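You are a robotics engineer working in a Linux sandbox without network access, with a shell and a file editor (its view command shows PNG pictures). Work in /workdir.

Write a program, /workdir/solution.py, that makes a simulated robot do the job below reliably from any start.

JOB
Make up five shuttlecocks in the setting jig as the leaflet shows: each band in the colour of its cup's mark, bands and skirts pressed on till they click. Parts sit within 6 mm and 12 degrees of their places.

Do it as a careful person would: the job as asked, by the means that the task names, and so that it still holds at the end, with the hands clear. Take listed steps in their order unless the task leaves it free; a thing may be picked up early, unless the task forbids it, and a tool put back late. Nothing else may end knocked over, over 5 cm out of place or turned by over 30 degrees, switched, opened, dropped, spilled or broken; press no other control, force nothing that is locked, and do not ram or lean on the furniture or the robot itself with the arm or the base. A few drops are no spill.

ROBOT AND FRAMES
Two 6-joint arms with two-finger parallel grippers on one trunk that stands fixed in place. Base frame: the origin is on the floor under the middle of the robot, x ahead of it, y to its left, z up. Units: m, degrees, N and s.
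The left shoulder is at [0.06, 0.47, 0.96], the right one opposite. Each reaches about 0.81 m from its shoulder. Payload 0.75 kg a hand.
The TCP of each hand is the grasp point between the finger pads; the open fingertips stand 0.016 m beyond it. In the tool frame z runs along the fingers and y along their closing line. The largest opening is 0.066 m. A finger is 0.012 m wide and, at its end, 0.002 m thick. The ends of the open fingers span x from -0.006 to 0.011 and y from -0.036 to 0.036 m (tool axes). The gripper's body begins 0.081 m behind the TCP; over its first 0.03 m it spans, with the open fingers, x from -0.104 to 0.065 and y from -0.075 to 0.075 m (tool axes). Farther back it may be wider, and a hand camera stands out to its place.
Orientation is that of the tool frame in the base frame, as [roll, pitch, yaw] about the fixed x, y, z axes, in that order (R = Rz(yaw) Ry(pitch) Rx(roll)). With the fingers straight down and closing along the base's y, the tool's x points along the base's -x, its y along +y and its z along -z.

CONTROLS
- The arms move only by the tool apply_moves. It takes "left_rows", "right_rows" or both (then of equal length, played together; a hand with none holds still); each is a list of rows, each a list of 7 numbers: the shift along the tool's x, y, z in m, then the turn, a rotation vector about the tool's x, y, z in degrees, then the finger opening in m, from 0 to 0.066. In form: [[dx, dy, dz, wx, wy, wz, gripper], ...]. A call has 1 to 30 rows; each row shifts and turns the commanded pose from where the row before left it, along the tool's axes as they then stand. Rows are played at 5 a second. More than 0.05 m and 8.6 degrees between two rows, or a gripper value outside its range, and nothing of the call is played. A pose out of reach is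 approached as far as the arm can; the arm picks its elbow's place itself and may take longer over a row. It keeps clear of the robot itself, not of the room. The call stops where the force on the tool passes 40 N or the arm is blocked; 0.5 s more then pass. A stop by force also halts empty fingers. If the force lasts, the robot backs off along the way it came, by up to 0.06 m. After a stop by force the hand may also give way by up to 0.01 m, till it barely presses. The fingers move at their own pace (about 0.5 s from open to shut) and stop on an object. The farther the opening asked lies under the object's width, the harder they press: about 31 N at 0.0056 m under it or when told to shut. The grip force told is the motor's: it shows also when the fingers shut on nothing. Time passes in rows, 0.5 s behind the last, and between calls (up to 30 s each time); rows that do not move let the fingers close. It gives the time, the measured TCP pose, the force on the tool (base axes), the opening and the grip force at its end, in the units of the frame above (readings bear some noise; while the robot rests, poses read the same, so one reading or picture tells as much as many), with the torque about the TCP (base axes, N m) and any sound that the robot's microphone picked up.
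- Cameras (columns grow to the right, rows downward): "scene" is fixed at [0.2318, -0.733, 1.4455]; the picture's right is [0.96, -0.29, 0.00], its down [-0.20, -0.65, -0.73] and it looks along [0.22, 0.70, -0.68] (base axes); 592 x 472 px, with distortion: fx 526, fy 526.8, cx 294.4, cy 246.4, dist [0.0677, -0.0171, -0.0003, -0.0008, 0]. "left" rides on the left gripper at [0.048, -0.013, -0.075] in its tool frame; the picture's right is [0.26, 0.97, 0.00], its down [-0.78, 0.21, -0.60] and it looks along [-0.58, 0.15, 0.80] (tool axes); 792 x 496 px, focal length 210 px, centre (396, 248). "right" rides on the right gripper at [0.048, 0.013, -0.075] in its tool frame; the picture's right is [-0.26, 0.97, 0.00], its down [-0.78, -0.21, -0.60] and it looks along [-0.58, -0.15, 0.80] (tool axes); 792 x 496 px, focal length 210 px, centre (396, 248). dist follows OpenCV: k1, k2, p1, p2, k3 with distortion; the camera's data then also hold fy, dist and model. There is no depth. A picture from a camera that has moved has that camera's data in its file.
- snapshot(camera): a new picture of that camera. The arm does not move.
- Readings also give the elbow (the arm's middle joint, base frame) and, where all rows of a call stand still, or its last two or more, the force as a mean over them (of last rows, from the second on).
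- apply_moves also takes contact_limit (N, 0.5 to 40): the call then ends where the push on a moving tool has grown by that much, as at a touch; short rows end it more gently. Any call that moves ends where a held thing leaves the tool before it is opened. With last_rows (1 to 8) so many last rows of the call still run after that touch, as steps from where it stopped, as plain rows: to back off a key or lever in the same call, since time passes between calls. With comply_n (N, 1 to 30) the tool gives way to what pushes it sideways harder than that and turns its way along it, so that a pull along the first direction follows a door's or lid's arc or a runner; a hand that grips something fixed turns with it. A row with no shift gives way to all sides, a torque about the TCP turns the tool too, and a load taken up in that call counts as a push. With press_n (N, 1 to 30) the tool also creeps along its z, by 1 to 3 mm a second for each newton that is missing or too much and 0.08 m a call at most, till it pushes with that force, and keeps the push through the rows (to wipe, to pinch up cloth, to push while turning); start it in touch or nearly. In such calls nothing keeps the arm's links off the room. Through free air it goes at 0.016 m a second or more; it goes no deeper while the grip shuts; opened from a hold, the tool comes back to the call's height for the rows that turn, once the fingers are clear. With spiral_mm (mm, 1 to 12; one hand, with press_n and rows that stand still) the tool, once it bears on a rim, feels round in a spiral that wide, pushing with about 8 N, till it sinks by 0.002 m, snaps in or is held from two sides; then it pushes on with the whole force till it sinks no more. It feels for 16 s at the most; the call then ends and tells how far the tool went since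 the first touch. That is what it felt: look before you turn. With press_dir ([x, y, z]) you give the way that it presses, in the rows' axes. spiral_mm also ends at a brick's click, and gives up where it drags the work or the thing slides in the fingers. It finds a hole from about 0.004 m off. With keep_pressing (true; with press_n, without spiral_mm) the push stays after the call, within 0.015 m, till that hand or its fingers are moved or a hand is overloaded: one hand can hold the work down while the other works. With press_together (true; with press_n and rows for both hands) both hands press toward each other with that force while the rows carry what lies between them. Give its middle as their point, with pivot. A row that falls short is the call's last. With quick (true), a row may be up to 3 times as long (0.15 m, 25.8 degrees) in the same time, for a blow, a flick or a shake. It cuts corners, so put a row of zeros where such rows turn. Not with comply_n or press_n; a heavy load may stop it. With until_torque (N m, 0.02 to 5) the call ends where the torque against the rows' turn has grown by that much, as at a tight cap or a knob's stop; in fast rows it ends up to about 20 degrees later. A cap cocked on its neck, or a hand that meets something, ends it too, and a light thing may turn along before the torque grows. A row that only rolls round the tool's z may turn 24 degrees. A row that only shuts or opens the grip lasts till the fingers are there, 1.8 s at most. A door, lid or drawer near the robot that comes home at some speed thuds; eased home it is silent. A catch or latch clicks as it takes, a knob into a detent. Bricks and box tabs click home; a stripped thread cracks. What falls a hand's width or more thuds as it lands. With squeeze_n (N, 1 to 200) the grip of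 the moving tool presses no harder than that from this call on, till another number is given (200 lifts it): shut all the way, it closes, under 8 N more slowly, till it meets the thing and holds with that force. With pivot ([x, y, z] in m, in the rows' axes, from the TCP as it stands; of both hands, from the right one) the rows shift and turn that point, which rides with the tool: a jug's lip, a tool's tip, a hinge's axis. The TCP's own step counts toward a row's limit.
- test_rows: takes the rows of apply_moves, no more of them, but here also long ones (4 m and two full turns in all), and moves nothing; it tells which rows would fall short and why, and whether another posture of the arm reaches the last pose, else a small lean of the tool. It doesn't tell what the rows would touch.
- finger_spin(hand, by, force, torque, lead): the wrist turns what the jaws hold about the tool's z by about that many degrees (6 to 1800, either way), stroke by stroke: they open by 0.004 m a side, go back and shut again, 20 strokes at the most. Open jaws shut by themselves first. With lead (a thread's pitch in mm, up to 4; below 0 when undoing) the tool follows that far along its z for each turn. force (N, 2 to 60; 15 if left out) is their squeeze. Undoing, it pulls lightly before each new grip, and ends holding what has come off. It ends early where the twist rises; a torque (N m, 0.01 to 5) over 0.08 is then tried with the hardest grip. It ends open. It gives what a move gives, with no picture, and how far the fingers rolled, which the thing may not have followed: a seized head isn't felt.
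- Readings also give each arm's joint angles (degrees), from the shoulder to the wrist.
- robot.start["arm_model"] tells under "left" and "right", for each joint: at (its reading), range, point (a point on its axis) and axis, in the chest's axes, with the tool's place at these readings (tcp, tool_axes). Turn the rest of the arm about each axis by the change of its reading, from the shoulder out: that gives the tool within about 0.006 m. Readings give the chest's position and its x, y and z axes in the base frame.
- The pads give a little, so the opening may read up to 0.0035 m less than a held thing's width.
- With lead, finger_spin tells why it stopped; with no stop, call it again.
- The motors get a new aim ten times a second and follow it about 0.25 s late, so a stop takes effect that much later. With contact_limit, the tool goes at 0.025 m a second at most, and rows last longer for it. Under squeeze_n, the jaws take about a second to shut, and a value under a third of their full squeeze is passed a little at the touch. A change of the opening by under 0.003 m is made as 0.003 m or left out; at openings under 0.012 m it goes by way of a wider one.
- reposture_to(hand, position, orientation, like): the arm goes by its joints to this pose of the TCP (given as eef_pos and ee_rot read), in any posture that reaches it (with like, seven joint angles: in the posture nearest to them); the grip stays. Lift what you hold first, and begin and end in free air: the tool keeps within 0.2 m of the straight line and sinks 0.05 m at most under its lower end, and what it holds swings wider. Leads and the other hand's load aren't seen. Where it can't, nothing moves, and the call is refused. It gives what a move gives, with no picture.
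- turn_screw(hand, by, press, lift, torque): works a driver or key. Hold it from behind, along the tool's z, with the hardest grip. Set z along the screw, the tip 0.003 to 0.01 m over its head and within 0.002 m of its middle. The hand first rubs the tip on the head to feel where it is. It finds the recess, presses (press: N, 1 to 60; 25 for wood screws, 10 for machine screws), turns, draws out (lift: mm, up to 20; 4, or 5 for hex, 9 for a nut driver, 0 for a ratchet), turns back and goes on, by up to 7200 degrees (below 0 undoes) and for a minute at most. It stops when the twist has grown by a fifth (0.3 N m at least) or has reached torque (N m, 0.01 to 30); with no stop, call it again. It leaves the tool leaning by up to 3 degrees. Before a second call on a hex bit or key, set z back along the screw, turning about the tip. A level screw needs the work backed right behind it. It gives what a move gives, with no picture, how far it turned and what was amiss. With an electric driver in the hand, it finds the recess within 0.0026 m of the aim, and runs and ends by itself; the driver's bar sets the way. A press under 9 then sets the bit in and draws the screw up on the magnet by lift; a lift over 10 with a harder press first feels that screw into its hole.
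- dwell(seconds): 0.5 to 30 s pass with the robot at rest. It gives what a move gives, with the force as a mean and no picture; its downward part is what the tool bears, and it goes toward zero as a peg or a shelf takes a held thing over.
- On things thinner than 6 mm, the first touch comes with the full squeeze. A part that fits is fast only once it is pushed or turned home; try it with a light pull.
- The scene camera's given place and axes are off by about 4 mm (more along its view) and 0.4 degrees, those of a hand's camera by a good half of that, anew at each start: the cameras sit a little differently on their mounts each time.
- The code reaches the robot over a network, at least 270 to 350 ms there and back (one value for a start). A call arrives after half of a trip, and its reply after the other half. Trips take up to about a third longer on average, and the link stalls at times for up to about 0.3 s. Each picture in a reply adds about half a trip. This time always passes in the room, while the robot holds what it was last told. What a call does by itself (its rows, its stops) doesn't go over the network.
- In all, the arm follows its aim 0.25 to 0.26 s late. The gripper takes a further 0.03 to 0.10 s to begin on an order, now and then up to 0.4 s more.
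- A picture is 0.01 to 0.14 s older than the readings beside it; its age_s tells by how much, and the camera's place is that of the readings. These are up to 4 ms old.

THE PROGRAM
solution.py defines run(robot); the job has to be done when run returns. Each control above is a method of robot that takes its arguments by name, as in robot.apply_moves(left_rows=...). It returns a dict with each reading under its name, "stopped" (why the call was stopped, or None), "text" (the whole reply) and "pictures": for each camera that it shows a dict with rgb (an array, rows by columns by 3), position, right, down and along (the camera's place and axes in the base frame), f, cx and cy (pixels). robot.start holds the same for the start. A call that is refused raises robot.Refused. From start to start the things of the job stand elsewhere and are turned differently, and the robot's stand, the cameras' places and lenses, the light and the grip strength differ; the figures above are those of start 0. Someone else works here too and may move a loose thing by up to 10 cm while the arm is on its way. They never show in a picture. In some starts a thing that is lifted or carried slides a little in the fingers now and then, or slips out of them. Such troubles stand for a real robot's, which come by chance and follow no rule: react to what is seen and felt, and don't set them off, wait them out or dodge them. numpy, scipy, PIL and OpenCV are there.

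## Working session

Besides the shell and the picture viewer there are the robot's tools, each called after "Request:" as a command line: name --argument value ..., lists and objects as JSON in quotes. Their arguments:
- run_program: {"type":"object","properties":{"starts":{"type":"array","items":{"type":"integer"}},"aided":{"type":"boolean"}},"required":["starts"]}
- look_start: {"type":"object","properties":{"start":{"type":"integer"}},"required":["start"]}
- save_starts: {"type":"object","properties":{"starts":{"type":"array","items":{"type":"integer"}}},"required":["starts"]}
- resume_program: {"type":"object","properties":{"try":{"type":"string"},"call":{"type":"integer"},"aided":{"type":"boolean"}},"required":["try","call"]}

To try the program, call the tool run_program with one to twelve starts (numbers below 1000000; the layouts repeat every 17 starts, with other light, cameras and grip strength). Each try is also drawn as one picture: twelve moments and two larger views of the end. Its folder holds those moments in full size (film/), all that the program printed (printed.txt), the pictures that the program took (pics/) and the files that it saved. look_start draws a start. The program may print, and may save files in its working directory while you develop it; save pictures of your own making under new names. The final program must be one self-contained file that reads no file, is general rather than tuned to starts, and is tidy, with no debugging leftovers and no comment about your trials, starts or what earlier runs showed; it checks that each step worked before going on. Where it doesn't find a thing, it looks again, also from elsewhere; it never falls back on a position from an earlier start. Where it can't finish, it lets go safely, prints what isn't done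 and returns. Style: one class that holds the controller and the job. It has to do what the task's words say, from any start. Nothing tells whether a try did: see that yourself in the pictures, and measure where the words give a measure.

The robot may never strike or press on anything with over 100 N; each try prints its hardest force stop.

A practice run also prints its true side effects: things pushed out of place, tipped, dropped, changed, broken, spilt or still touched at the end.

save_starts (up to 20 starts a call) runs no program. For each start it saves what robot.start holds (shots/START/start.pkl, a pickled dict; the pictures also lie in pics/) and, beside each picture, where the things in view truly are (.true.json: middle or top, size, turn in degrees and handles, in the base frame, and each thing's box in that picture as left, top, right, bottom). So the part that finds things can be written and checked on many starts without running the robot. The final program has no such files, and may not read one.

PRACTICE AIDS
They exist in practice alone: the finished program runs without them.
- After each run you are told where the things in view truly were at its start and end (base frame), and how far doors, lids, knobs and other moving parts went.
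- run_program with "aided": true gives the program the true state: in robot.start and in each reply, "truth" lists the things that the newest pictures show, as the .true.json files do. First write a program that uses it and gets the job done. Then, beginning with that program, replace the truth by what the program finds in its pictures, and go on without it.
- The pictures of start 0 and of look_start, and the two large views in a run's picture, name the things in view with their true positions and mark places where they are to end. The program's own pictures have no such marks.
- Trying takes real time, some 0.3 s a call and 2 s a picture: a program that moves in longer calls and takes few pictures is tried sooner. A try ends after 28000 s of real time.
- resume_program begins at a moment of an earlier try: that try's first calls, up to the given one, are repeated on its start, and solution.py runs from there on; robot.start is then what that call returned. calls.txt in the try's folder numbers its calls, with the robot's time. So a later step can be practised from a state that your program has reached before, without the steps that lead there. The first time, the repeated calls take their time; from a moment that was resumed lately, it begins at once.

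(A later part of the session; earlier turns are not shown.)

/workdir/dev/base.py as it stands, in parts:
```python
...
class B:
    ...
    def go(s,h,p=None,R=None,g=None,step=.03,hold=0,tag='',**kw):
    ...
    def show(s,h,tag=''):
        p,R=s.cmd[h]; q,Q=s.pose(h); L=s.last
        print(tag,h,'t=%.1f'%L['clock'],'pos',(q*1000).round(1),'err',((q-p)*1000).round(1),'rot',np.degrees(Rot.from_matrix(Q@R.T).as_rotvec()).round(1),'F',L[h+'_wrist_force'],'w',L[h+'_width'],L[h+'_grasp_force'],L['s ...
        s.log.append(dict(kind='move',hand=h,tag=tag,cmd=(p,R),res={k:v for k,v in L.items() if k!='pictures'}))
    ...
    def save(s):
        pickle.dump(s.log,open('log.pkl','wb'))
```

```bash
cd /workdir/runs/004_start1; ls . pics; cut -c1-250 printed.txt | sed 's/\["left joints allow.*//' | head -80; head -12 calls.txt | cut -c1-300
```

```text
.:
calls.txt
film
film.png
log.pkl
pics
printed.txt
solution.py

pics:
000_left.json
000_left.png
000_right.json
000_right.png
000_scene.json
000_scene.png
002_right.json
002_right.png
004_left.json
004_left.png
007_left.json
007_left.png
008_scene.json
008_scene.png
010_left.json
010_left.png
012_left.json
012_left.png
015_left.json
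015_left.png
016_scene.json
016_scene.png
065_left.json
065_left.png
067_left.json
067_left.png
071_right.json
071_right.png
073_right.json
073_right.png
074_scene.json
074_scene.png
076_right.json
076_right.png
078_right.json
078_right.png
079_scene.json
079_scene.png
['Refused', 'start']
[{'name': 'blank cork', 'centre': [0.335, 0.166, 0.757], 'size': [0.026, 0.026, 0.023], 'yaw': -90.0, 'tilt': 0, 'foot_top_z': [0.746, 0.769]}, {'name': 'setting cone', 'centre': [0.592, -0.209, 0.775], 'size': [0.037, 0.037, 0.07], 'yaw': -96.0, 'ti
 right t=1.5 pos [ 335.5 -298.3  947.2] err [ 0.5  1.7 -2.8] rot [-0.4  0.5 -0.2] F [7.6, 4.9, 0.7] w 0.066 0.0 None [] ["right joints allow a turn about the tool's z of: [140.0, -200.0]"]
clock: 1.5
left_eef_pos: [0.3399, 0.0933, 1.0388]
left_ee_rot: [179.2, -0.5, 179.8]
left_wrist_force: [-0.7, 1.5, -0.7]
left_moment: [-0.17, -0.11, 0.0]
left_width: 0.066
left_grasp_force: 0.0
left_joint angles: [53.4, 23.4, 0.0, 61.5, 0.0, 96.1, 53.1]
left_elbow: [0.164, 0.3301, 1.212]
right_eef_pos: [0.3355, -0.2983, 0.9472]
right_ee_rot: [-179.6, -0.5, 179.8]
right_wrist_force: [7.6, 4.9, 0.7]
right_moment: [-0.13, 0.12, 0.01]
right_width: 0.066
right_grasp_force: 0.0
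right_joint angles: [32.0, -1.9, 0.0, 114.4, 0.0, 68.1, 32.1]
right_elbow: [0.1019, -0.4439, 1.2618]
right joints allow a turn about the tool's z of: [140.0, -200.0]
chest position: [0.0001, 0.0001, 0.9601]
chest axes: [[1.0, 0.0, 0.0], [0.0, 1.0, 0.0], [0.0, 0.0, 1.0]]
dict_keys(['stopped', 'text', 'clock', 'left_eef_pos', 'left_ee_rot', 'left_wrist_force', 'left_moment', 'left_width', 'left_grasp_force', 'left_joint angles', 'left_elbow', 'right_eef_pos', 'right_ee_rot', 'right_wrist_force', 'right_moment', 'right
taken dict_keys(['stopped', 'text', 'taken', 'truth', 'pictures'])
 left t=4.5 pos [532.2  67.3 951.4] err [-2.8 -2.7  1.4] rot [0.2 0.8 0.1] F [-13.9, 13.3, -3.5] w 0.066 0.0 None [] 
 left t=6.2 pos [534.4  33.8 932.8] err [-0.6 23.8 12.8] rot [-0.1  0.4 -0.2] F [-6.3, 7.7, 0.5] w 0.066 0.2 None [] ['left hand out of reach, approached as far as the arm can: row 2 (row 2: the arm is stretched; short by 0.008 m and 0.0 degrees)', "
 left t=8.4 pos [506.8  36.3 926.5] err [41.8 26.3 26.5] rot [ -0.1 -15.8  -0.3] F [-0.2, -0.3, 1.6] w 0.066 0.0 None [] ['left hand out of reach, approached as far as the arm can: row 2 (row 2: the arm is stretched; short by 0.008 m and 3.0 degrees)
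 left t=10.3 pos [526.4  38.4 849.1] err [61.4 28.4 29.1] rot [  0.2 -15.3  -0.2] F [-11.8, 12.0, 1.1] w 0.066 0.0 None [] 
 left t=12.7 pos [403.2 100.6 802.6] err [ 68.2  30.6 -17.4] rot [  0.8 -14.7   0. ] F [8.0, -10.7, -4.3] w 0.066 0.2 None [] 
 left t=15.1 pos [403.  101.5 803.2] err [ 68.   31.5 -16.8] rot [  0.8 -14.8  -0.1] F [7.5, -11.3, -4.5] w 0.066 0.0 None [] 
 left t=16.5 pos [403.  101.5 803.2] err [ 68.   31.5 -16.8] rot [  0.8 -14.8  -0.1] F [8.0, -11.2, -4.1] w 0.066 0.0 None [] 
step left t=17.6 pos [403.  101.5 803.2] err [ 66.   31.5 -16.8] rot [  0.8 -14.8  -0.1] F [0.7, -1.6, -4.7] w 0.066 0.0 None [] 
step left t=18.6 pos [403.8 101.2 804.3] err [ 64.8  31.2 -15.7] rot [  0.8 -14.8  -0.2] F [-3.2, 3.1, -3.8] w 0.066 0.0 None [] 
step left t=19.6 pos [406.1 100.3 806.6] err [ 65.1  30.3 -13.4] rot [  0.7 -15.   -0.1] F [-3.0, 3.2, -3.6] w 0.066 0.0 None [] 
step left t=20.6 pos [406.8 100.3 807.5] err [ 63.8  30.3 -12.5] rot [  0.7 -14.9  -0.2] F [-2.8, 3.7, -3.3] w 0.066 0.1 None [] 
step left t=21.6 pos [410.1  98.7 810.7] err [65.1 28.7 -9.3] rot [  0.4 -15.1  -0.1] F [-4.3, 4.0, -1.9] w 0.066 0.1 None [] 
step left t=22.7 pos [411.6  98.1 812.6] err [64.6 28.1 -7.4] rot [  0.3 -15.2  -0.1] F [-4.4, 5.2, -0.9] w 0.066 0.0 None [] 
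step left t=23.7 pos [411.7  98.  812.7] err [66.7 28.  -7.3] rot [  0.3 -15.2  -0.1] F [1.1, 0.0, -0.7] w 0.066 0.1 None [] 
step left t=24.8 pos [411.7  97.9 812.6] err [68.7 27.9 -7.4] rot [  0.2 -15.2   0.1] F [6.1, -6.9, -0.9] w 0.066 0.1 None [] 
step left t=25.8 pos [409.8  98.9 810.6] err [68.8 28.9 -9.4] rot [  0.3 -15.1   0.1] F [6.6, -8.9, -1.4] w 0.066 0.2 None [] 
step left t=26.8 pos [407.5  99.4 808.5] err [ 68.5  29.4 -11.5] rot [  0.5 -15.    0.1] F [7.1, -8.4, -1.7] w 0.066 0.0 None [] 
step left t=27.8 pos [405.1 100.5 806. ] err [ 68.1  30.5 -14. ] rot [  0.6 -14.9   0.1] F [7.9, -9.2, -4.1] w 0.066 0.1 None [] 
step left t=28.8 pos [402.6 101.1 804.7] err [ 67.6  31.1 -15.3] rot [  0.8 -14.8   0.1] F [8.7, -10.8, -4.6] w 0.066 0.0 None [] 
step left t=29.9 pos [401.7 101.7 803.7] err [ 66.7  29.7 -16.3] rot [  0.8 -14.8   0. ] F [8.3, -11.3, -5.2] w 0.066 0.1 None [] 
step left t=30.9 pos [400.7 102.8 804. ] err [ 65.7  28.8 -16. ] rot [  0.7 -14.8  -0.1] F [8.3, -11.1, -4.4] w 0.066 0.1 None [] 
step left t=31.9 pos [400.9 104.2 804.2] err [ 65.9  28.2 -15.8] rot [  0.7 -14.8  -0. ] F [7.8, -11.7, -4.4] w 0.066 0.0 None [] 
step left t=33.0 pos [400.5 106.2 804.5] err [ 65.5  28.2 -15.5] rot [  0.6 -14.8   0.1] F [7.4, -10.5, -4.6] w 0.066 0.1 None [] 
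step left t=34.0 pos [400.5 108.6 804.1] err [ 65.5  28.6 -15.9] rot [  0.7 -14.8   0.1] F [7.3, -11.2, -4.5] w 0.066 0.1 None [] 
step left t=35.0 pos [400.  110.5 804.5] err [ 65.   28.5 -15.5] rot [  0.7 -14.8   0.1] F [8.2, -10.0, -4.0] w 0.066 0.0 None [] 
step left t=36.1 pos [400.  110.5 804.5] err [ 65.   30.5 -15.5] rot [  0.7 -14.8   0.1] F [3.7, -4.9, -3.5] w 0.066 0.0 None [] 
step left t=37.1 pos [399.8 110.8 804.5] err [ 64.8  32.8 -15.5] rot [  0.8 -14.7   0.1] F [-2.6, 3.4, -4.3] w 0.066 0.0 None [] 
step left t=38.1 pos [400.6 108.4 806.4] err [ 65.6  32.4 -13.6] rot [  0.6 -14.9  -0. ] F [-2.2, 4.8, -3.2] w 0.066 0.1 None [] 
step left t=39.1 pos [402.1 106.3 809. ] err [ 67.1  32.3 -11. ] rot [  0.4 -15.1   0.1] F [-4.4, 5.9, -1.4] w 0.066 0.0 None [] 
step left t=40.1 pos [402.3 103.3 811.3] err [67.3 31.3 -8.7] rot [  0.2 -15.3  -0.1] F [-4.6, 7.4, 0.3] w 0.066 0.2 None [] 
step left t=41.2 pos [403.1  99.4 814.5] err [68.1 29.4 -5.5] rot [ -0.1 -15.6  -0. ] F [-6.9, 9.1, 1.3] w 0.066 0.0 None [] 
step left t=42.2 pos [403.   99.7 814.4] err [68.  29.7 -7.6] rot [  0.  -15.5  -0. ] F [-4.4, 6.4, 0.0] w 0.066 0.1 None [] 
step left t=43.2 pos [401.8 100.2 814.2] err [66.8 30.2 -9.8] rot [  0.3 -15.3   0. ] F [-3.9, 4.9, -2.2] w 0.066 0.1 None [] 
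step left t=44.3 pos [401.3 100.3 814.3] err [ 66.3  30.3 -11.7] rot [  0.4 -15.2   0.1] F [-0.9, 1.8, -2.6] w 0.066 0.1 None [] 
step left t=45.3 pos [401.  100.7 814.2] err [ 66.   30.7 -13.8] rot [  0.5 -15.1   0.1] F [-2.2, 3.6, -3.6] w 0.066 0.2 None [] 
step left t=46.3 pos [400.9 100.7 814.2] err [ 65.9  30.7 -15.8] rot [  0.5 -15.1   0.1] F [5.6, -6.1, -4.3] w 0.066 0.0 None [] 
step left t=47.4 pos [399.  100.5 813.9] err [ 64.   30.5 -18.1] rot [  0.8 -15.   -0.1] F [4.2, -4.5, -5.4] w 0.066 0.0 None [] 
step left t=48.5 pos [399.  100.6 813.9] err [ 64.   30.6 -16.1] rot [  0.8 -15.   -0.1] F [-0.6, 2.1, -3.7] w 0.066 0.1 None [] 
step left t=49.6 pos [399.  100.6 813.9] err [ 64.   30.6 -14.1] rot [  0.8 -15.   -0.1] F [0.1, -0.6, -2.6] w 0.066 0.1 None [] 
step left t=50.6 pos [399.2 100.2 814. ] err [ 64.2  30.2 -12. ] rot [  0.7 -15.   -0.1] F [0.9, -0.4, -1.3] w 0.066 0.1 None [] 
step left t=51.6 pos [399.7  99.6 814. ] err [ 64.7  29.6 -10. ] rot [  0.5 -15.1  -0.1] F [-2.4, 1.6, 0.1] w 0.066 0.0 None [] 
step left t=52.7 pos [399.9  98.7 814.4] err [64.9 28.7 -7.6] rot [  0.2 -15.2  -0.2] F [-3.2, 3.7, 0.8] w 0.066 0.0 None [] 
step left t=53.7 pos [400.2  98.2 814.5] err [65.2 28.2 -5.5] rot [  0.1 -15.3  -0.1] F [-6.2, 6.2, 3.2] w 0.066 0.1 None [] 
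 left t=55.1 pos [381.  101.8 877.2] err [ 46.   31.8 -22.8] rot [  1.1 -14.8   0. ] F [0.6, -0.8, -6.3] w 0.066 0.1 None [] 
 left t=57.3 pos [443.6 287.6 899.8] err [43.6 29.6 -0.2] rot [  0.  -14.7   0.2] F [9.8, -5.7, -2.2] w 0.066 0.1 None [] 
 left t=59.0 pos [456.3 282.8 864.2] err [56.3 24.8 14.2] rot [ -0.8 -15.8  -0. ] F [1.1, -2.1, 4.3] w 0.066 0.0 None [] 
 left t=61.1 pos [428.2 290.7 946. ] err [28.2 32.7 -4. ] rot [  0.2 -14.3   0.2] F [0.6, 0.2, -6.3] w 0.066 0.1 None [] 
 right t=62.9 pos [ 336.3 -174.1  900.8] err [ 1.3 -4.1  0.8] rot [-0.4  0.2 -0.1] F [-5.6, -6.0, -0.2] w 0.066 0.2 None [] ["right joints allow a turn about the tool's z of: [120.0, -220.0]"]
 right t=64.9 pos [ 341.6 -169.9  817. ] err [6.6 0.1 7. ] rot [ 0.2 -0.5 -0.3] F [1.7, 1.9, 4.1] w 0.066 0.0 None [] ["right joints allow a turn about the tool's z of: [120.0, -220.0]"]
 right t=67.4 pos [ 341.1 -170.3  815.4] err [ 6.1 -0.3  5.4] rot [ 0.2 -0.5 -0.3] F [0.9, -0.2, 3.8] w 0.0301 0.1 None [] ["right joints allow a turn about the tool's z of: [120.0, -220.0]"]
 right t=69.5 pos [ 341.  -170.2  815.4] err [ 6.  -0.2  5.4] rot [ 0.2 -0.5 -0.3] F [1.5, 0.1, 3.3] w 0.0 26.2 None [] ["right joints allow a turn about the tool's z of: [120.0, -220.0]"]
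 right t=72.2 pos [ 332.9 -171.9  937.5] err [ -2.1  -1.9 -12.5] rot [-1.   0.8 -0.3] F [0.8, 0.3, -5.9] w 0.0 26.1 None [] ["right joints allow a turn about the tool's z of: [120.0, -220.0]"]
1 1.5 s apply_moves
2 1.9 s snapshot
3 4.5 s apply_moves
4 4.8 s snapshot
5 6.2 s apply_moves
6 6.5 s snapshot
7 7.0 s snapshot
8 8.4 s apply_moves
9 8.7 s snapshot
10 10.3 s apply_moves
11 10.6 s snapshot
12 12.7 s apply_moves
```

View /workdir/runs/004_start1/film.png

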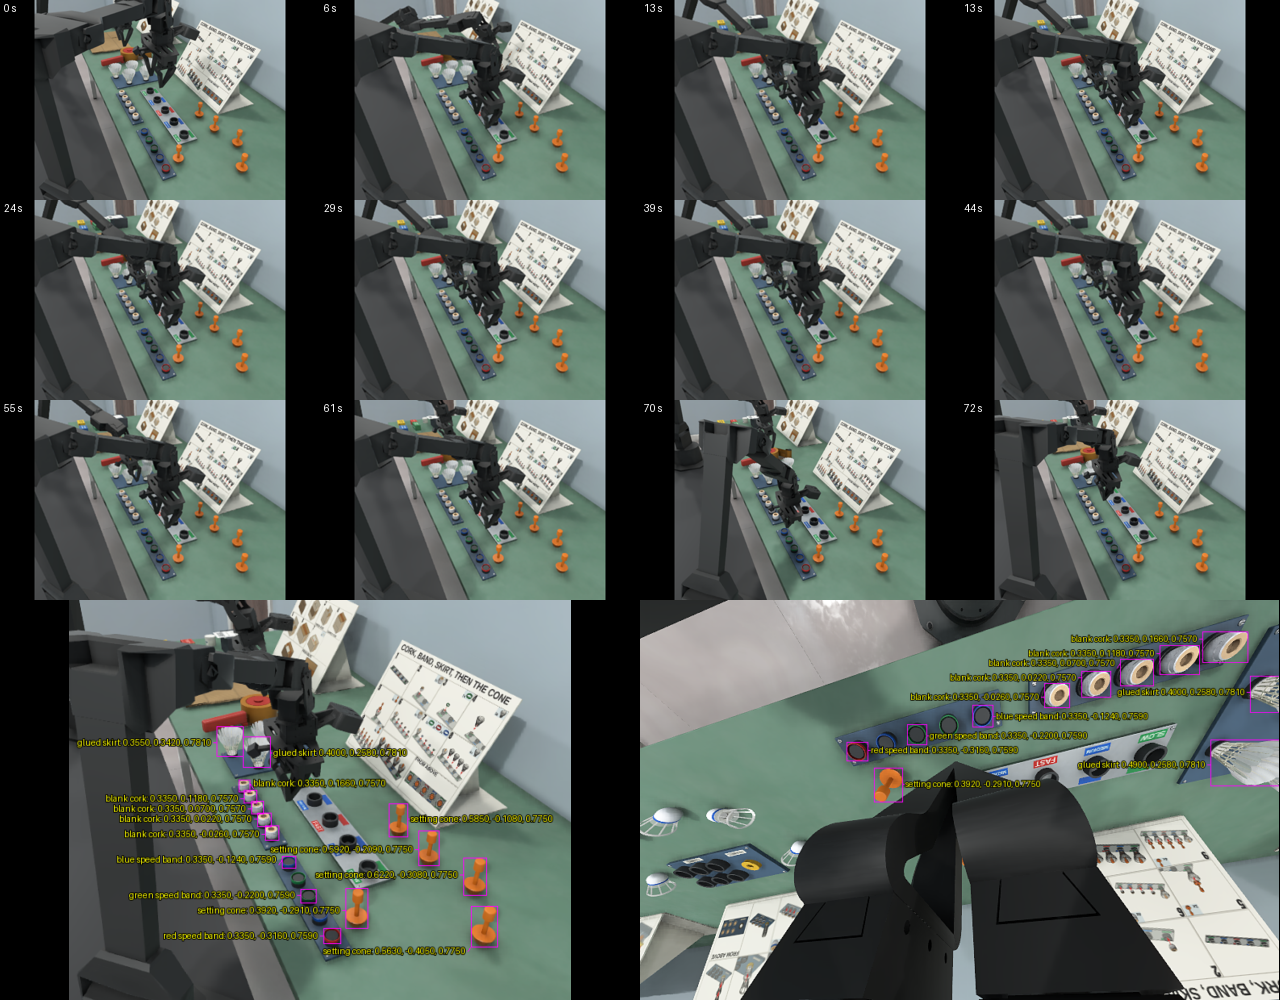

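```bash
cd /workdir; cat > dev/mont.py <<'E'
import sys
from PIL import Image
def mont(files,out,cols=2,scale=1.0,rot=False):
    ims=[Image.open(f).convert('RGB') if isinstance(f,str) else Image.fromarray(f) for f in files]
    if rot: ims=[i.rotate(180) for i in ims]
    ims=[i.resize((int(i.width*scale),int(i.height*scale)),Image.LANCZOS) for i in ims]
    w=max(i.width for i in ims);h=max(i.height for i in ims)
    W=Image.new('RGB',(w*cols,h*((len(ims)+cols-1)//cols)))
    for k,i in enumerate(ims): W.paste(i,((k%cols)*w,(k//cols)*h))
    W.save(out)
if __name__=='__main__':
    mont(sys.argv[4:],sys.argv[1],int(sys.argv[2]),float(sys.argv[3]))
E
P=runs/004_start1/pics; python3 dev/mont.py pics/a.png 2 1 $P/012_left.png $P/015_left.png $P/067_left.png $P/073_right.png; python3 -c "
from PIL import Image
Image.open('$P/007_left.png').rotate(180).resize((1584,992),Image.LANCZOS).save('pics/b.png')"
```

```text
(no output)
```

View /workdir/pics/a.png

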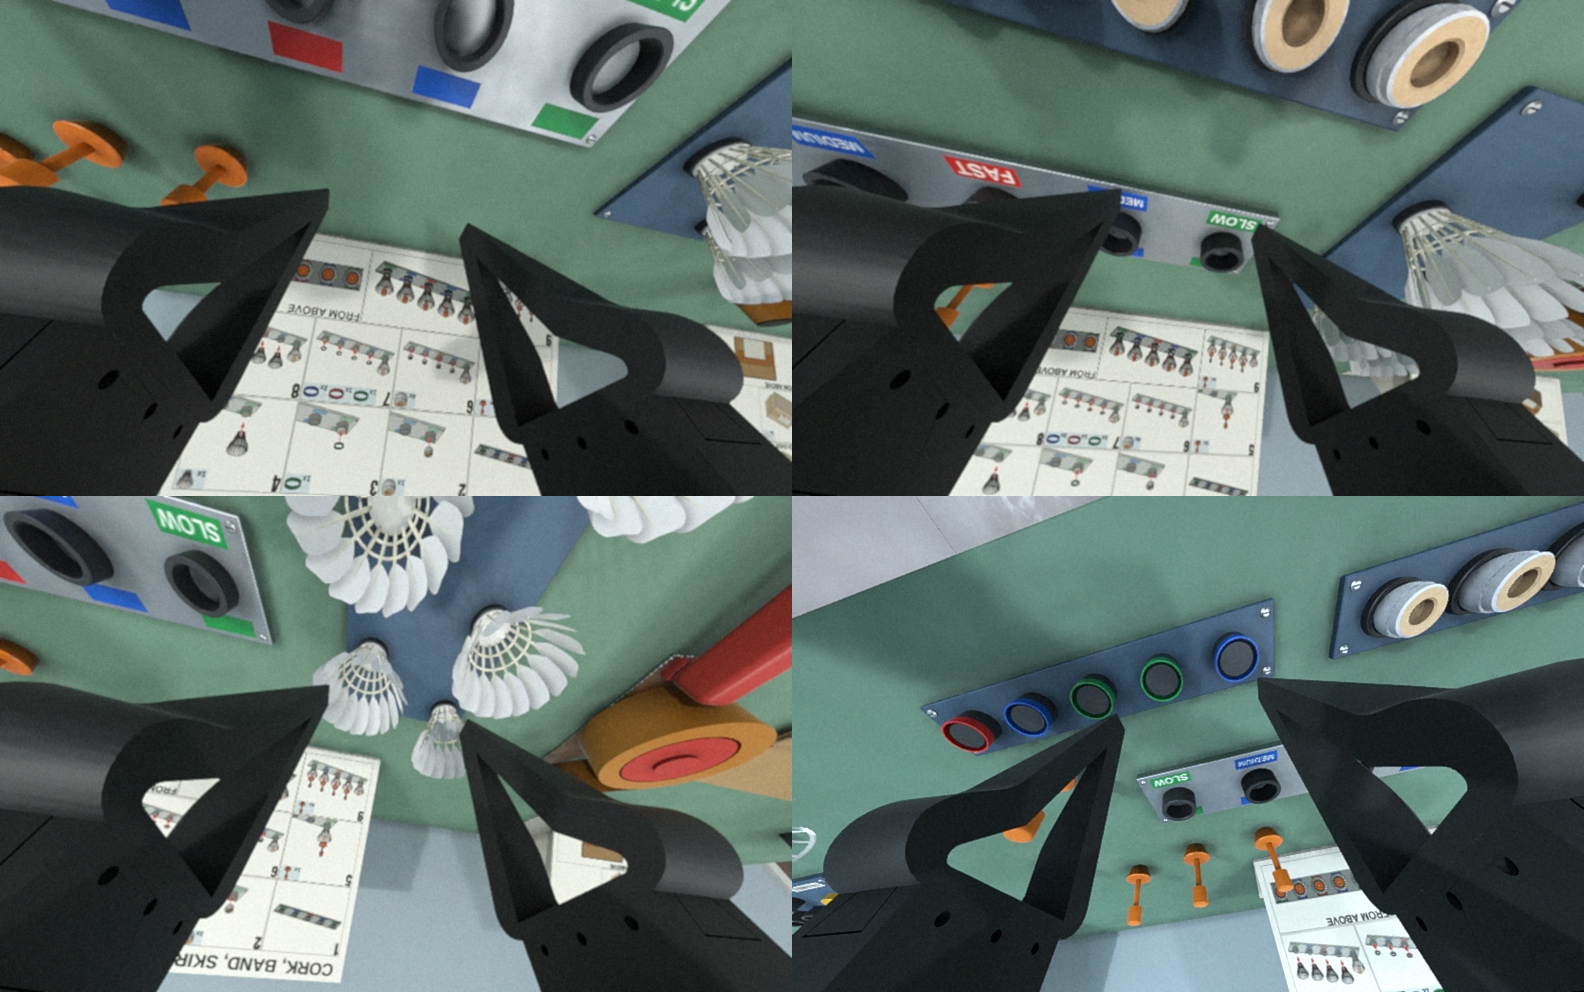

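View /workdir/pics/b.png

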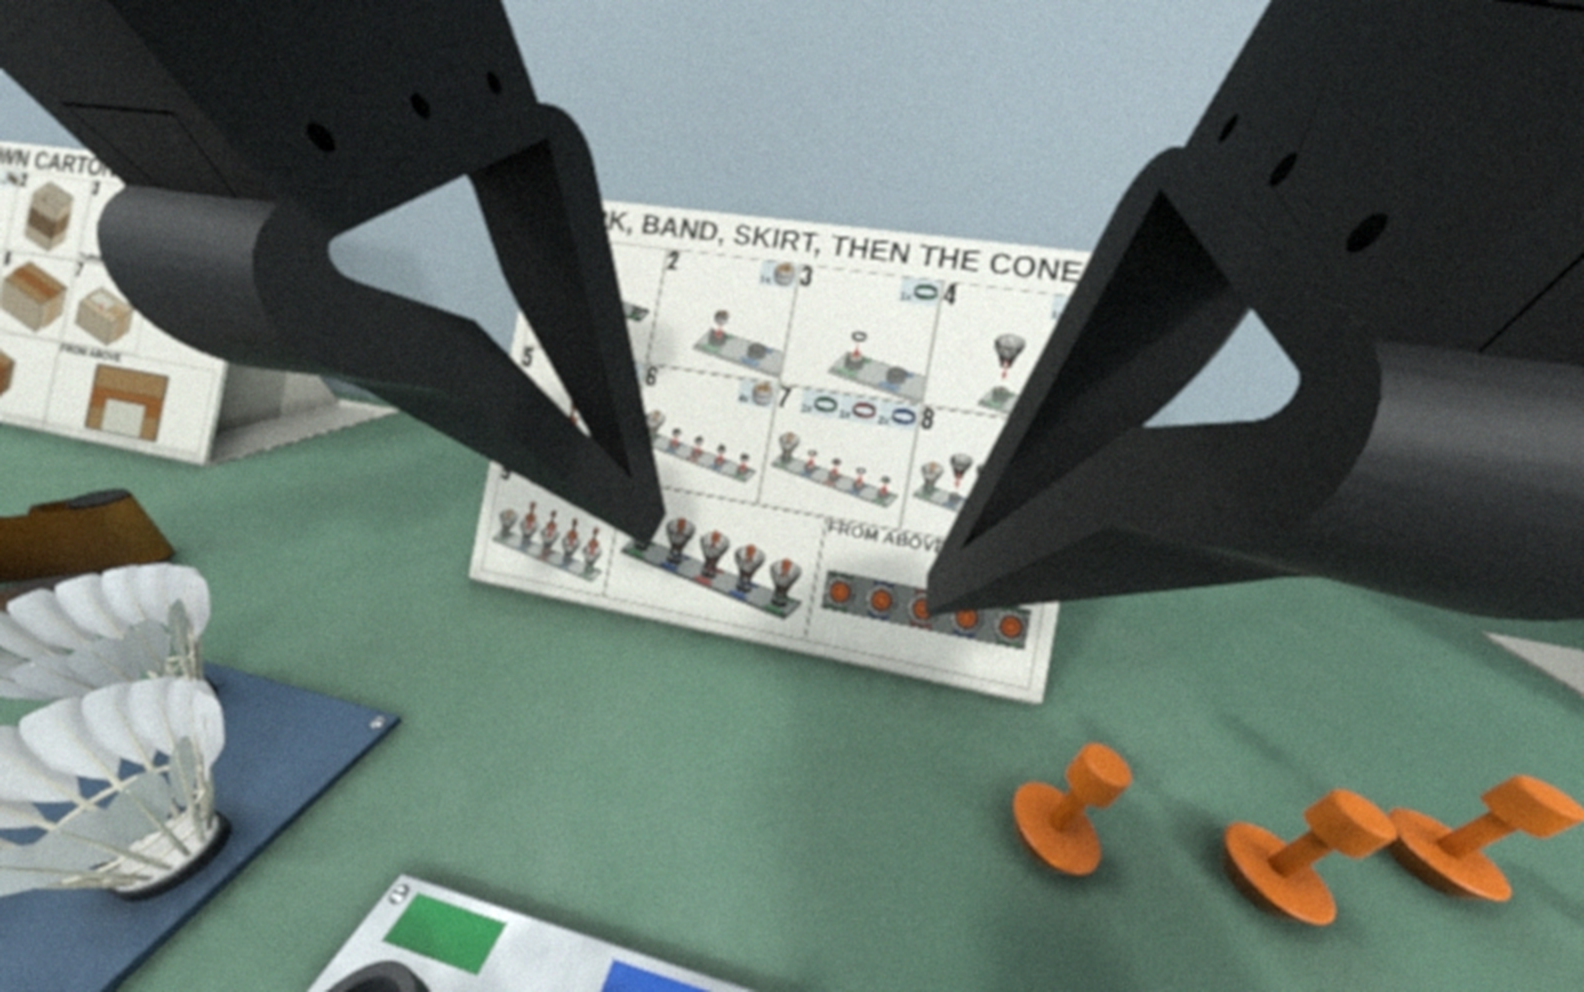

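```bash
cd /workdir; cat > dev/kin.py <<'E'
import numpy as np
from scipy.spatial.transform import Rotation as Rot
def rx(a): c,s=np.cos(a),np.sin(a); return np.array([[1,0,0],[0,c,-s],[0,s,c]])
def ry(a): c,s=np.cos(a),np.sin(a); return np.array([[c,0,s],[0,1,0],[-s,0,c]])
def rz(a): c,s=np.cos(a),np.sin(a); return np.array([[c,-s,0],[s,c,0],[0,0,1]])
D=np.pi/180
SH={'left':np.array([.06,.47,.96]),'right':np.array([.06,-.47,.96])}
L1,L2,L3=.30585,.3,.1997
def frames(h,q):
    R1=rz(q[0]);R2=R1@ry(q[1]);e=SH[h]+L1*R2[:,2];R3=R2@ry(q[2]);w=e+L2*R3[:,2]
    R4=R3@rz(q[3]);R5=R4@ry(q[4]);R6=R5@rz(q[5]);p=w+L3*R6[:,2]
    return p,R6,[SH[h],SH[h],e,w,w,w],[R1[:,2],R1[:,1],R1[:,1],R3[:,2],R4[:,1],R5[:,2]]
def fk(h,q): return frames(h,q)[:2]
def jac(h,q):
    p,R,P,A=frames(h,q)
    return np.array([np.r_[np.cross(a,p-o),a] for o,a in zip(P,A)]).T
def ik(h,p,R):
    w=np.array(p)-L3*R[:,2]-SH[h]
    q0=np.arctan2(w[1],w[0]);r=np.hypot(w[0],w[1]);d=np.linalg.norm(w)
    c=(d*d-L1*L1-L2*L2)/(2*L1*L2)
    q2=np.arccos(np.clip(c,-1,1))
    q1=np.arctan2(r,w[2])-np.arctan2(L2*np.sin(q2),L1+L2*np.cos(q2))
    M=(rz(q0)@ry(q1+q2)).T@R
    q4=np.arccos(np.clip(M[2,2],-1,1));q3=np.arctan2(M[1,2],M[0,2])
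    if abs(q3)>np.pi/2: q3-=np.sign(q3)*np.pi;q4=-q4
    N=(rz(q3)@ry(q4)).T@M
    return np.array([q0,q1,q2,q3,q4,np.arctan2(N[1,0],N[0,0])])
def rpose(L,h): return np.array(L[h+'_eef_pos']),Rot.from_euler('xyz',L[h+'_ee_rot'],degrees=True).as_matrix()
def rq(L,h):
    a=np.array(L[h+'_joint angles'])[[0,1,3,4,5,6]]
    s=-1 if h=='left' else 1
    return (a*[s,1,1,s,1,s]+[0,11.227,-11.227,0,0,0])*D
E
python3 - <<'E'
import sys; sys.path.insert(0,'/workdir/dev')
from kin import *
import pickle
np.set_printoptions(suppress=True,linewidth=200,precision=2)
log=[l for l in pickle.load(open('/workdir/runs/004_start1/log.pkl','rb')) if l['kind']=='move']
for l in log:
    h=l['hand'];L=l['res'];p,R=rpose(L,h);q=ik(h,p,R)
    tau=jac(h,q).T@np.r_[L[h+'_wrist_force'],L[h+'_moment']]
    print(h[0],l['tag'],q/D,abs(q-rq(L,h)).max().round(4)/D if 0 else '',tau, (q-ik(h,*l['cmd']))/D if h=='right' or L['clock']<5 else '', (fk(h,rq(L,h))[0]-p)*1000 if not l['tag'] else '')
E
```

```text
r  [ 31.98   9.35 103.16  -0.08  68.12  32.2 ]  [ 0.06 -0.17 -2.87 -0.02 -1.63 -0.01] [ 0.25  0.84 -0.4  -0.08  0.2   0.48] [-0.19  0.33  0.11]
l  [-45.94  58.84  28.24  17.8   76.37 -47.68]  [ 0.75  2.58  4.71 -0.4   4.13 -0.02] [-0.26  0.9  -2.17 -0.5   1.97  0.27] [0.15 0.08 0.41]
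l  [-48.07  73.32   3.86  17.96  85.88 -46.46]  [ 0.8  -0.25  0.76  0.13  1.66 -0.  ]  [-0.08 -0.27  0.46]
l  [-47.82  73.09   3.47  11.53  92.49 -45.89]  [-0.15 -0.91 -0.45  0.07  0.02 -0.04]  [0.   0.14 0.09]
l  [-46.25  77.53   9.48  11.19  82.53 -46.51]  [0.47 1.08 2.52 0.11 3.17 0.03]  [-0.04  0.41 -0.64]
l  [-51.83  47.7   76.85  16.24  48.02 -61.95]  [-0.64  0.26 -3.46  0.04 -2.32 -0.04]  [0.15 0.04 0.47]
l  [-51.8   47.47  77.17  16.36  47.86 -61.93]  [-0.99  0.42 -3.39 -0.1  -2.29 -0.06]  [-0.11  0.01  0.27]
l  [-51.8   47.47  77.17  16.36  47.86 -61.93]  [-0.79  0.14 -3.63  0.   -2.37 -0.05]  [-0.11  0.01  0.27]
l step [-51.8   47.47  77.17  16.36  47.86 -61.93]  [-0.35  1.86  0.45 -0.16 -0.48  0.01]  
l step [-51.74  47.45  76.95  16.28  48.05 -61.67]  [-0.18  2.35  2.41 -0.29  0.67  0.01]  
l step [-51.64  47.46  76.43  16.32  48.35 -61.59]  [-0.05  2.22  2.31 -0.21  0.66 -0.  ]  
l step [-51.53  47.45  76.23  16.12  48.55 -61.22]  [ 0.18  2.12  2.34 -0.15  0.72  0.02]  
l step [-51.33  47.47  75.5   15.97  48.86 -60.88]  [-0.3   1.6   2.37 -0.27  0.9   0.05]  
l step [-51.25  47.44  75.14  15.93  49.1  -60.79]  [ 0.1   1.22  2.42 -0.14  1.09  0.04]  
l step [-51.25  47.46  75.09  15.92  49.13 -60.77]  [ 0.42  0.26 -0.04  0.12 -0.08 -0.01]  
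l step [-51.24  47.46  75.11  15.9   49.07 -60.95]  [-0.07 -0.61 -2.71  0.17 -1.46 -0.03]  
l step [-51.34  47.42  75.62  15.97  48.77 -61.19]  [-0.56 -0.71 -3.32  0.1  -1.89 -0.05]  
l step [-51.53  47.45  76.03  16.1   48.6  -61.45]  [-0.14 -0.55 -3.21  0.16 -1.81 -0.09]  
l step [-51.67  47.4   76.66  16.22  48.2  -61.78]  [-0.2   0.48 -2.95  0.17 -1.97 -0.  ]  
l step [-51.89  47.34  77.07  16.34  48.14 -62.14]  [-0.4   0.45 -3.46  0.13 -2.3  -0.03]  
l step [-51.92  47.27  77.43  16.41  47.85 -62.19]  [-0.67  0.65 -3.42  0.01 -2.38 -0.08]  
l step [-51.9   46.95  77.97  16.38  47.52 -62.1 ]  [-0.62  0.28 -3.59  0.01 -2.36 -0.07]  
l step [-51.78  46.79  78.24  16.41  47.42 -62.12]  [-1.03  0.25 -3.66 -0.08 -2.43 -0.06]  
l step [-51.65  46.44  78.83  16.4   47.09 -62.14]  [-0.74  0.53 -3.2  -0.08 -2.17 -0.1 ]  
l step [-51.49  46.23  79.32  16.52  46.87 -62.12]  [-1.07  0.39 -3.42 -0.07 -2.28 -0.06]  
l step [-51.39  45.91  79.84  16.56  46.66 -62.09]  [-0.36  0.2  -3.43  0.13 -2.18 -0.04]  
l step [-51.39  45.91  79.84  16.56  46.66 -62.09]  [-0.28  0.9  -1.18 -0.08 -1.   -0.04]  
l step [-51.38  45.92  79.8   16.49  46.82 -62.03]  [ 0.19  2.52  2.48 -0.31  0.65 -0.04]  
l step [-51.5   45.93  79.36  16.49  46.95 -61.96]  [ 0.8   2.11  2.5  -0.08  0.85 -0.02]  
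l step [-51.53  45.93  78.8   16.48  47.25 -61.96]  [ 0.35  1.55  2.81 -0.16  1.21  0.01]  
l step [-51.75  45.93  78.31  16.48  47.48 -61.98]  [ 0.77  0.89  2.79 -0.03  1.45  0.02]  
l step [-51.99  45.97  77.57  16.52  47.83 -62.19]  [ 0.45  0.76  3.47 -0.13  1.92  0.06]  
l step [-51.97  46.    77.52  16.46  47.98 -62.12]  [ 0.46  0.83  2.48 -0.02  1.22  0.05]  
l step [-52.06  46.01  77.49  16.42  48.38 -62.18]  [ 0.1   1.78  2.62 -0.14  1.01  0.08]  
l step [-52.09  46.01  77.45  16.36  48.56 -62.16]  [ 0.21  1.31  1.16 -0.03  0.18  0.01]  
l step [-52.09  46.01  77.46  16.31  48.69 -62.12]  [ 0.33  2.16  2.26 -0.11  0.66  0.03]  
l step [-52.1   46.    77.48  16.31  48.68 -62.13]  [-0.1   0.66 -2.04  0.18 -1.78  0.03]  
l step [-52.33  46.    77.52  16.39  48.96 -62.23]  [-0.07  1.58 -0.91  0.08 -1.29  0.05]  
l step [-52.32  45.99  77.54  16.4   48.94 -62.22]  [0.39 1.98 1.59 0.01 0.32 0.06]  
l step [-52.32  45.99  77.54  16.4   48.94 -62.22]  [-0.15  1.3   0.62 -0.1   0.03  0.  ]  
l step [-52.3   46.    77.49  16.32  48.89 -62.15]  [ 0.27  0.79  0.32  0.06  0.16 -0.  ]  
l step [-52.28  46.02  77.49  16.31  48.65 -62.13]  [-0.28  0.61  1.22 -0.22  0.77 -0.01]  
l step [-52.28  45.95  77.54  16.24  48.35 -62.08]  [ 0.17  0.59  1.8  -0.18  1.21 -0.04]  
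l step [-52.31  45.98  77.49  16.31  48.27 -62.24]  [-0.12 -0.07  2.49 -0.3   1.86 -0.02]  
l  [-54.02  38.23  77.46  15.    57.28 -61.43]  [-0.1   2.74  1.31 -0.15 -0.3   0.01]  [-0.08  0.41 -0.57]
l  [-28.74  22.93  96.79   9.55  47.75 -34.59]  [-0.39  0.5  -2.96  0.09 -1.86  0.03]  [0.   0.22 0.05]
l  [-28.35  28.05  97.3   10.36  40.77 -35.37]  [-0.55 -1.81 -1.72 -0.11 -0.35 -0.05]  [-0.21  0.23  0.18]
l  [-29.47  16.81  95.37   8.72  55.74 -33.84]  [ 0.13  2.33  1.65  0.   -0.05  0.03]  [-0.04 -0.32 -0.1 ]
r  [47.02 26.68 89.59 -0.14 64.16 47.18]  [-0.    0.69  2.91  0.06  1.76 -0.  ] [-0.47 -0.17  0.09 -0.14  0.51 -0.31] [ 0.04 -0.02  0.47]
r  [46.93 35.78 93.86 -0.3  49.87 47.43]  [ 0.06 -1.87 -1.77 -0.03 -0.33 -0.04] [-0.56 -0.44 -0.97 -0.3   0.92 -0.06] [-0.22 -0.19 -0.35]
r  [46.95 35.89 94.08 -0.3  49.55 47.44]  [-0.26 -1.48 -0.92 -0.24  0.05 -0.07] [-0.54 -0.34 -0.75 -0.3   0.6  -0.05] [ 0.06 -0.03  0.45]
r  [46.97 35.89 94.08 -0.3  49.55 47.46]  [-0.36 -1.33 -1.01 -0.25 -0.04 -0.06] [-0.52 -0.34 -0.75 -0.3   0.6  -0.03] [ 0.16 -0.13  0.45]
r  [47.57 24.38 85.38 -0.08 71.52 47.89]  [-0.18  2.16  1.21 -0.07 -0.38  0.02] [ 0.08  1.05  1.03 -0.08 -0.8   0.4 ] [-0.57  0.14 -0.29]
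```

```bash
cd /workdir; python3 - <<'E'
b=open('dev/base.py').read()
b=b[b.index('class B'):]
b=b.replace("print(tag,h,'t=%.1f'%L['clock'],'pos'","print(tag,h[0],'t=%.1f'%L['clock'],'dq',((ik(h,q,Q)-ik(h,p,R))/D).round(2),'pos'").replace(",'rot',np.degrees(Rot.from_matrix(Q@R.T).as_rotvec()).round(1)","").replace("list(L.get('pictures',{})), ","").replace("('left_','right_','clock','chest')","('left_','right_','clock','chest','left joints allow','right joints allow')")
open('dev/base.py','w').write('''import pickle,time
np.set_printoptions(suppress=True,linewidth=250)
def nat(h,p,tilt=0,roll=0):
    d=np.array(p)-SH[h]
    return rz(np.arctan2(d[1],d[0]))@ry(np.pi-tilt*D)@rz(roll*D)
def origin(robot):
    red=[t for t in robot.start['truth'] if t['name'].startswith('red')][0]['centre']
    return np.array(red)-[0,-.266,0.759]
'''+b+'''    def gn(s,h,p,tilt=0,roll=0,**kw):
        R=nat(h,p,tilt,roll)
        assert np.linalg.norm(np.array(p)-L3*R[:,2]-SH[h])<.603,(p,tilt)
        return s.go(h,p,R,**kw)
    def rep(s,h,p,R):
        s.last=s.r.reposture_to(hand=h,position=[float(v) for v in p],orientation=[float(v) for v in Rot.from_matrix(R).as_euler('xyz',degrees=True)])
        s.cmd[h]=(np.array(p),R); s.show(h,'repost')
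''')
E
cat dev/kin.py dev/base.py > solution.py; cat >> solution.py <<'E'
def run(robot):
    b=B(robot); o=origin(robot)
    try:
        for h,p in(('left',[.4,.2,.95]),('right',[.3,-.3,.95])):
            b.go(h,hold=1,tag='still')
            p=np.array(p)
            for mode in (0,1):
                if mode: b.rep(h,p,nat(h,p,20))
                else: b.gn(h,p,20)
                q0=ik(h,*b.cmd[h])
                for a in (3,0,-3,0):
                    b.go(h,*fk(h,q0+a*D*np.array([1,1,-1,1,1,1])),tag='big%d'%a)
        h='left'
        for p,t in (([.4,.2,.92],20),([.45,-.1,.90],35)):
            b.gn(h,p,t); q0=ik(h,*b.cmd[h])
            for a in list(np.arange(0,3.1,.3))+list(np.arange(2.7,-.7,-.3)):
                b.go(h,*fk(h,q0+a*D*np.array([1,-1,1,1,1,1])),tag='st%.1f'%a)
            b.go(h,hold=8,tag='wait')
        b.gn(h,[.3,.25,.95],0)
        h='right'
        p=np.array([.44,-.40,.80]); b.gn(h,p+[0,0,.1],g=0); b.gn(h,p)
        b.gn(h,p-[0,0,.09],step=.005,contact_limit=6,tag='contact')
        b.go(h,hold=1,tag='still')
        b.go(h,b.cmd[h][0]+[0,0,.06],tag='up')
        b.rep(h,p,nat(h,p))
        for i in range(1,13): b.gn(h,p-[0,0,.03+.006*i],tag='press')
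        b.gn(h,p-[0,0,.2],step=.005,tag='hard')
        b.go(h,hold=1,tag='still')
        b.go(h,b.cmd[h][0]+[0,0,.1],tag='up')
    finally: b.save()
E
```

```text
(no output)
```

Request:
run_program --starts '[1]' --aided true

```text
start 1: the program ran to its end; ended at 115 s after 94 calls; force stops 3, the hardest at 52 N; side effects: none; picture: runs/005_start1/film.png
truly, at the start (base frame, m): blank cork middle [0.335, 0.166, 0.757], turned -90.0 degrees; setting cone middle [0.592, -0.209, 0.775], turned -96.0 degrees; blank cork middle [0.335, 0.118, 0.757], turned -90.0 degrees; setting cone middle [0.392, -0.291, 0.775], turned -61.0 degrees; blank cork middle [0.335, 0.07, 0.757], turned -90.0 degrees; setting cone middle [0.563, -0.405, 0.775], turned 138.0 degrees; blank cork middle [0.335, 0.022, 0.757], turned -90.0 degrees; setting cone middle [0.585, -0.108, 0.775], turned 31.0 degrees; blank cork middle [0.335, -0.026, 0.757], turned -90.0 degrees; setting cone middle [0.622, -0.308, 0.775], turned -14.0 degrees; green speed band middle [0.335, -0.22, 0.759], turned 90.0 degrees; glued skirt middle [0.4, 0.258, 0.781], turned 90.0 degrees; blue speed band middle [0.335, -0.124, 0.759], turned 90.0 degrees; glued skirt middle [0.49, 0.258, 0.781], turned 90.0 degrees; red speed band middle [0.335, -0.316, 0.759], turned 90.0 degrees; glued skirt middle [0.355, 0.342, 0.781], turned 90.0 degrees
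truly, at the end (base frame, m): blank cork middle [0.335, 0.166, 0.757], turned -90.0 degrees; setting cone middle [0.592, -0.209, 0.775], turned -96.0 degrees; blank cork middle [0.335, 0.118, 0.757], turned -90.0 degrees; setting cone middle [0.392, -0.291, 0.775], turned -61.0 degrees; blank cork middle [0.335, 0.07, 0.757], turned -90.0 degrees; setting cone middle [0.563, -0.405, 0.775], turned 138.0 degrees; blank cork middle [0.335, 0.022, 0.757], turned -90.0 degrees; setting cone middle [0.585, -0.108, 0.775], turned 31.0 degrees; blank cork middle [0.335, -0.026, 0.757], turned -90.0 degrees; setting cone middle [0.622, -0.308, 0.775], turned -14.0 degrees; green speed band middle [0.335, -0.22, 0.759], turned 90.0 degrees; glued skirt middle [0.4, 0.258, 0.781], turned 90.0 degrees; blue speed band middle [0.335, -0.124, 0.759], turned 90.0 degrees; glued skirt middle [0.49, 0.258, 0.781], turned 90.0 degrees; red speed band middle [0.335, -0.316, 0.759], turned 90.0 degrees; glued skirt middle [0.355, 0.342, 0.781], turned 90.0 degrees
0.1, 5.1] w 0.0 0.1 stopped in row 1 (right hand): the force on the tool passed its limit at 52 N (the readings are from after the stop); the commanded pose is now the measured one ['stops so far: 1, the hardest at 52 N', 'stopped in row 1 (right hand): the force on the tool passed its limit at 52 N (the readings are from after the stop); the commanded pose is now the measured one']
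press r t=106.7 dq [ 0.49 -5.46  0.88 -0.33  3.99  0.59] pos [ 439.9 -397.4  756.1] err [-0.1  2.6 34.1] F [-5.8, -1.9, 16.9] w 0.0 0.1 None ['stops so far: 1, the hardest at 52 N']
press r t=107.7 dq [ 0.52 -6.42  1.08 -0.5   4.65  0.75] pos [ 440.1 -397.5  756. ] err [ 0.1  2.5 40. ] F [-13.7, -2.9, 33.1] w 0.0 0.0 None ['stops so far: 1, the hardest at 52 N']
press r t=108.9 dq [ 0.56 -7.4   1.26 -0.5   5.55  0.79] pos [ 439.7 -397.3  756.1] err [-0.3  2.7 46.1] F [-0.5, 0.7, 4.4] w 0.0 0.1 stopped in row 1 (right hand): the force on the tool passed its limit at 47 N (the readings are from after the stop); the commanded pose is now the measured one ['stops so far: 2, the hardest at 52 N', 'stopped in row 1 (right hand): the force on the tool passed its limit at 47 N (the readings are from after the stop); the commanded pose is now the measured one']
press r t=109.9 dq [ 0.54 -8.37  1.44 -0.5   6.33  0.77] pos [ 439.8 -397.4  756.1] err [-0.2  2.6 52.1] F [-7.5, -1.5, 14.8] w 0.0 0.0 None ['stops so far: 2, the hardest at 52 N']
press r t=111.0 dq [ 0.5  -9.34  1.69 -0.5   6.95  0.74] pos [ 440.1 -397.6  756. ] err [ 0.1  2.4 58. ] F [-13.5, -3.9, 29.8] w 0.0 0.0 None ['stops so far: 2, the hardest at 52 N']
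hard r t=112.2 dq [  0.56 -26.08   8.54  -0.5   16.94   0.79] pos [ 439.7 -397.3  756.1] err [ -0.3   2.7 156.1] F [-0.8, 0.8, 3.3] w 0.0 0.1 stopped in row 3 (right hand): the force on the tool passed its limit at 50 N (the readings are from after the stop); the commanded pose is now the measured one ['stops so far: 3, the hardest at 52 N', 'stopped in row 3 (right hand): the force on the tool passed its limit at 50 N (the readings are from after the stop); the commanded pose is now the measured one']
still r t=113.4 dq [  0.56 -26.08   8.54  -0.5   16.94   0.79] pos [ 439.7 -397.3  756.1] err [ -0.3   2.7 156.1] F [-1.4, 0.4, 3.9] w 0.0 0.0 None ['stops so far: 3, the hardest at 52 N']
up r t=115.0 dq [  0.58 -21.45  -0.5   -0.37  22.46   0.54] pos [ 434.7 -398.1  847.6] err [ -5.3   1.9 147.6] F [0.6, -0.8, -6.6] w 0.0 0.1 None ['stops so far: 3, the hardest at 52 N']
```

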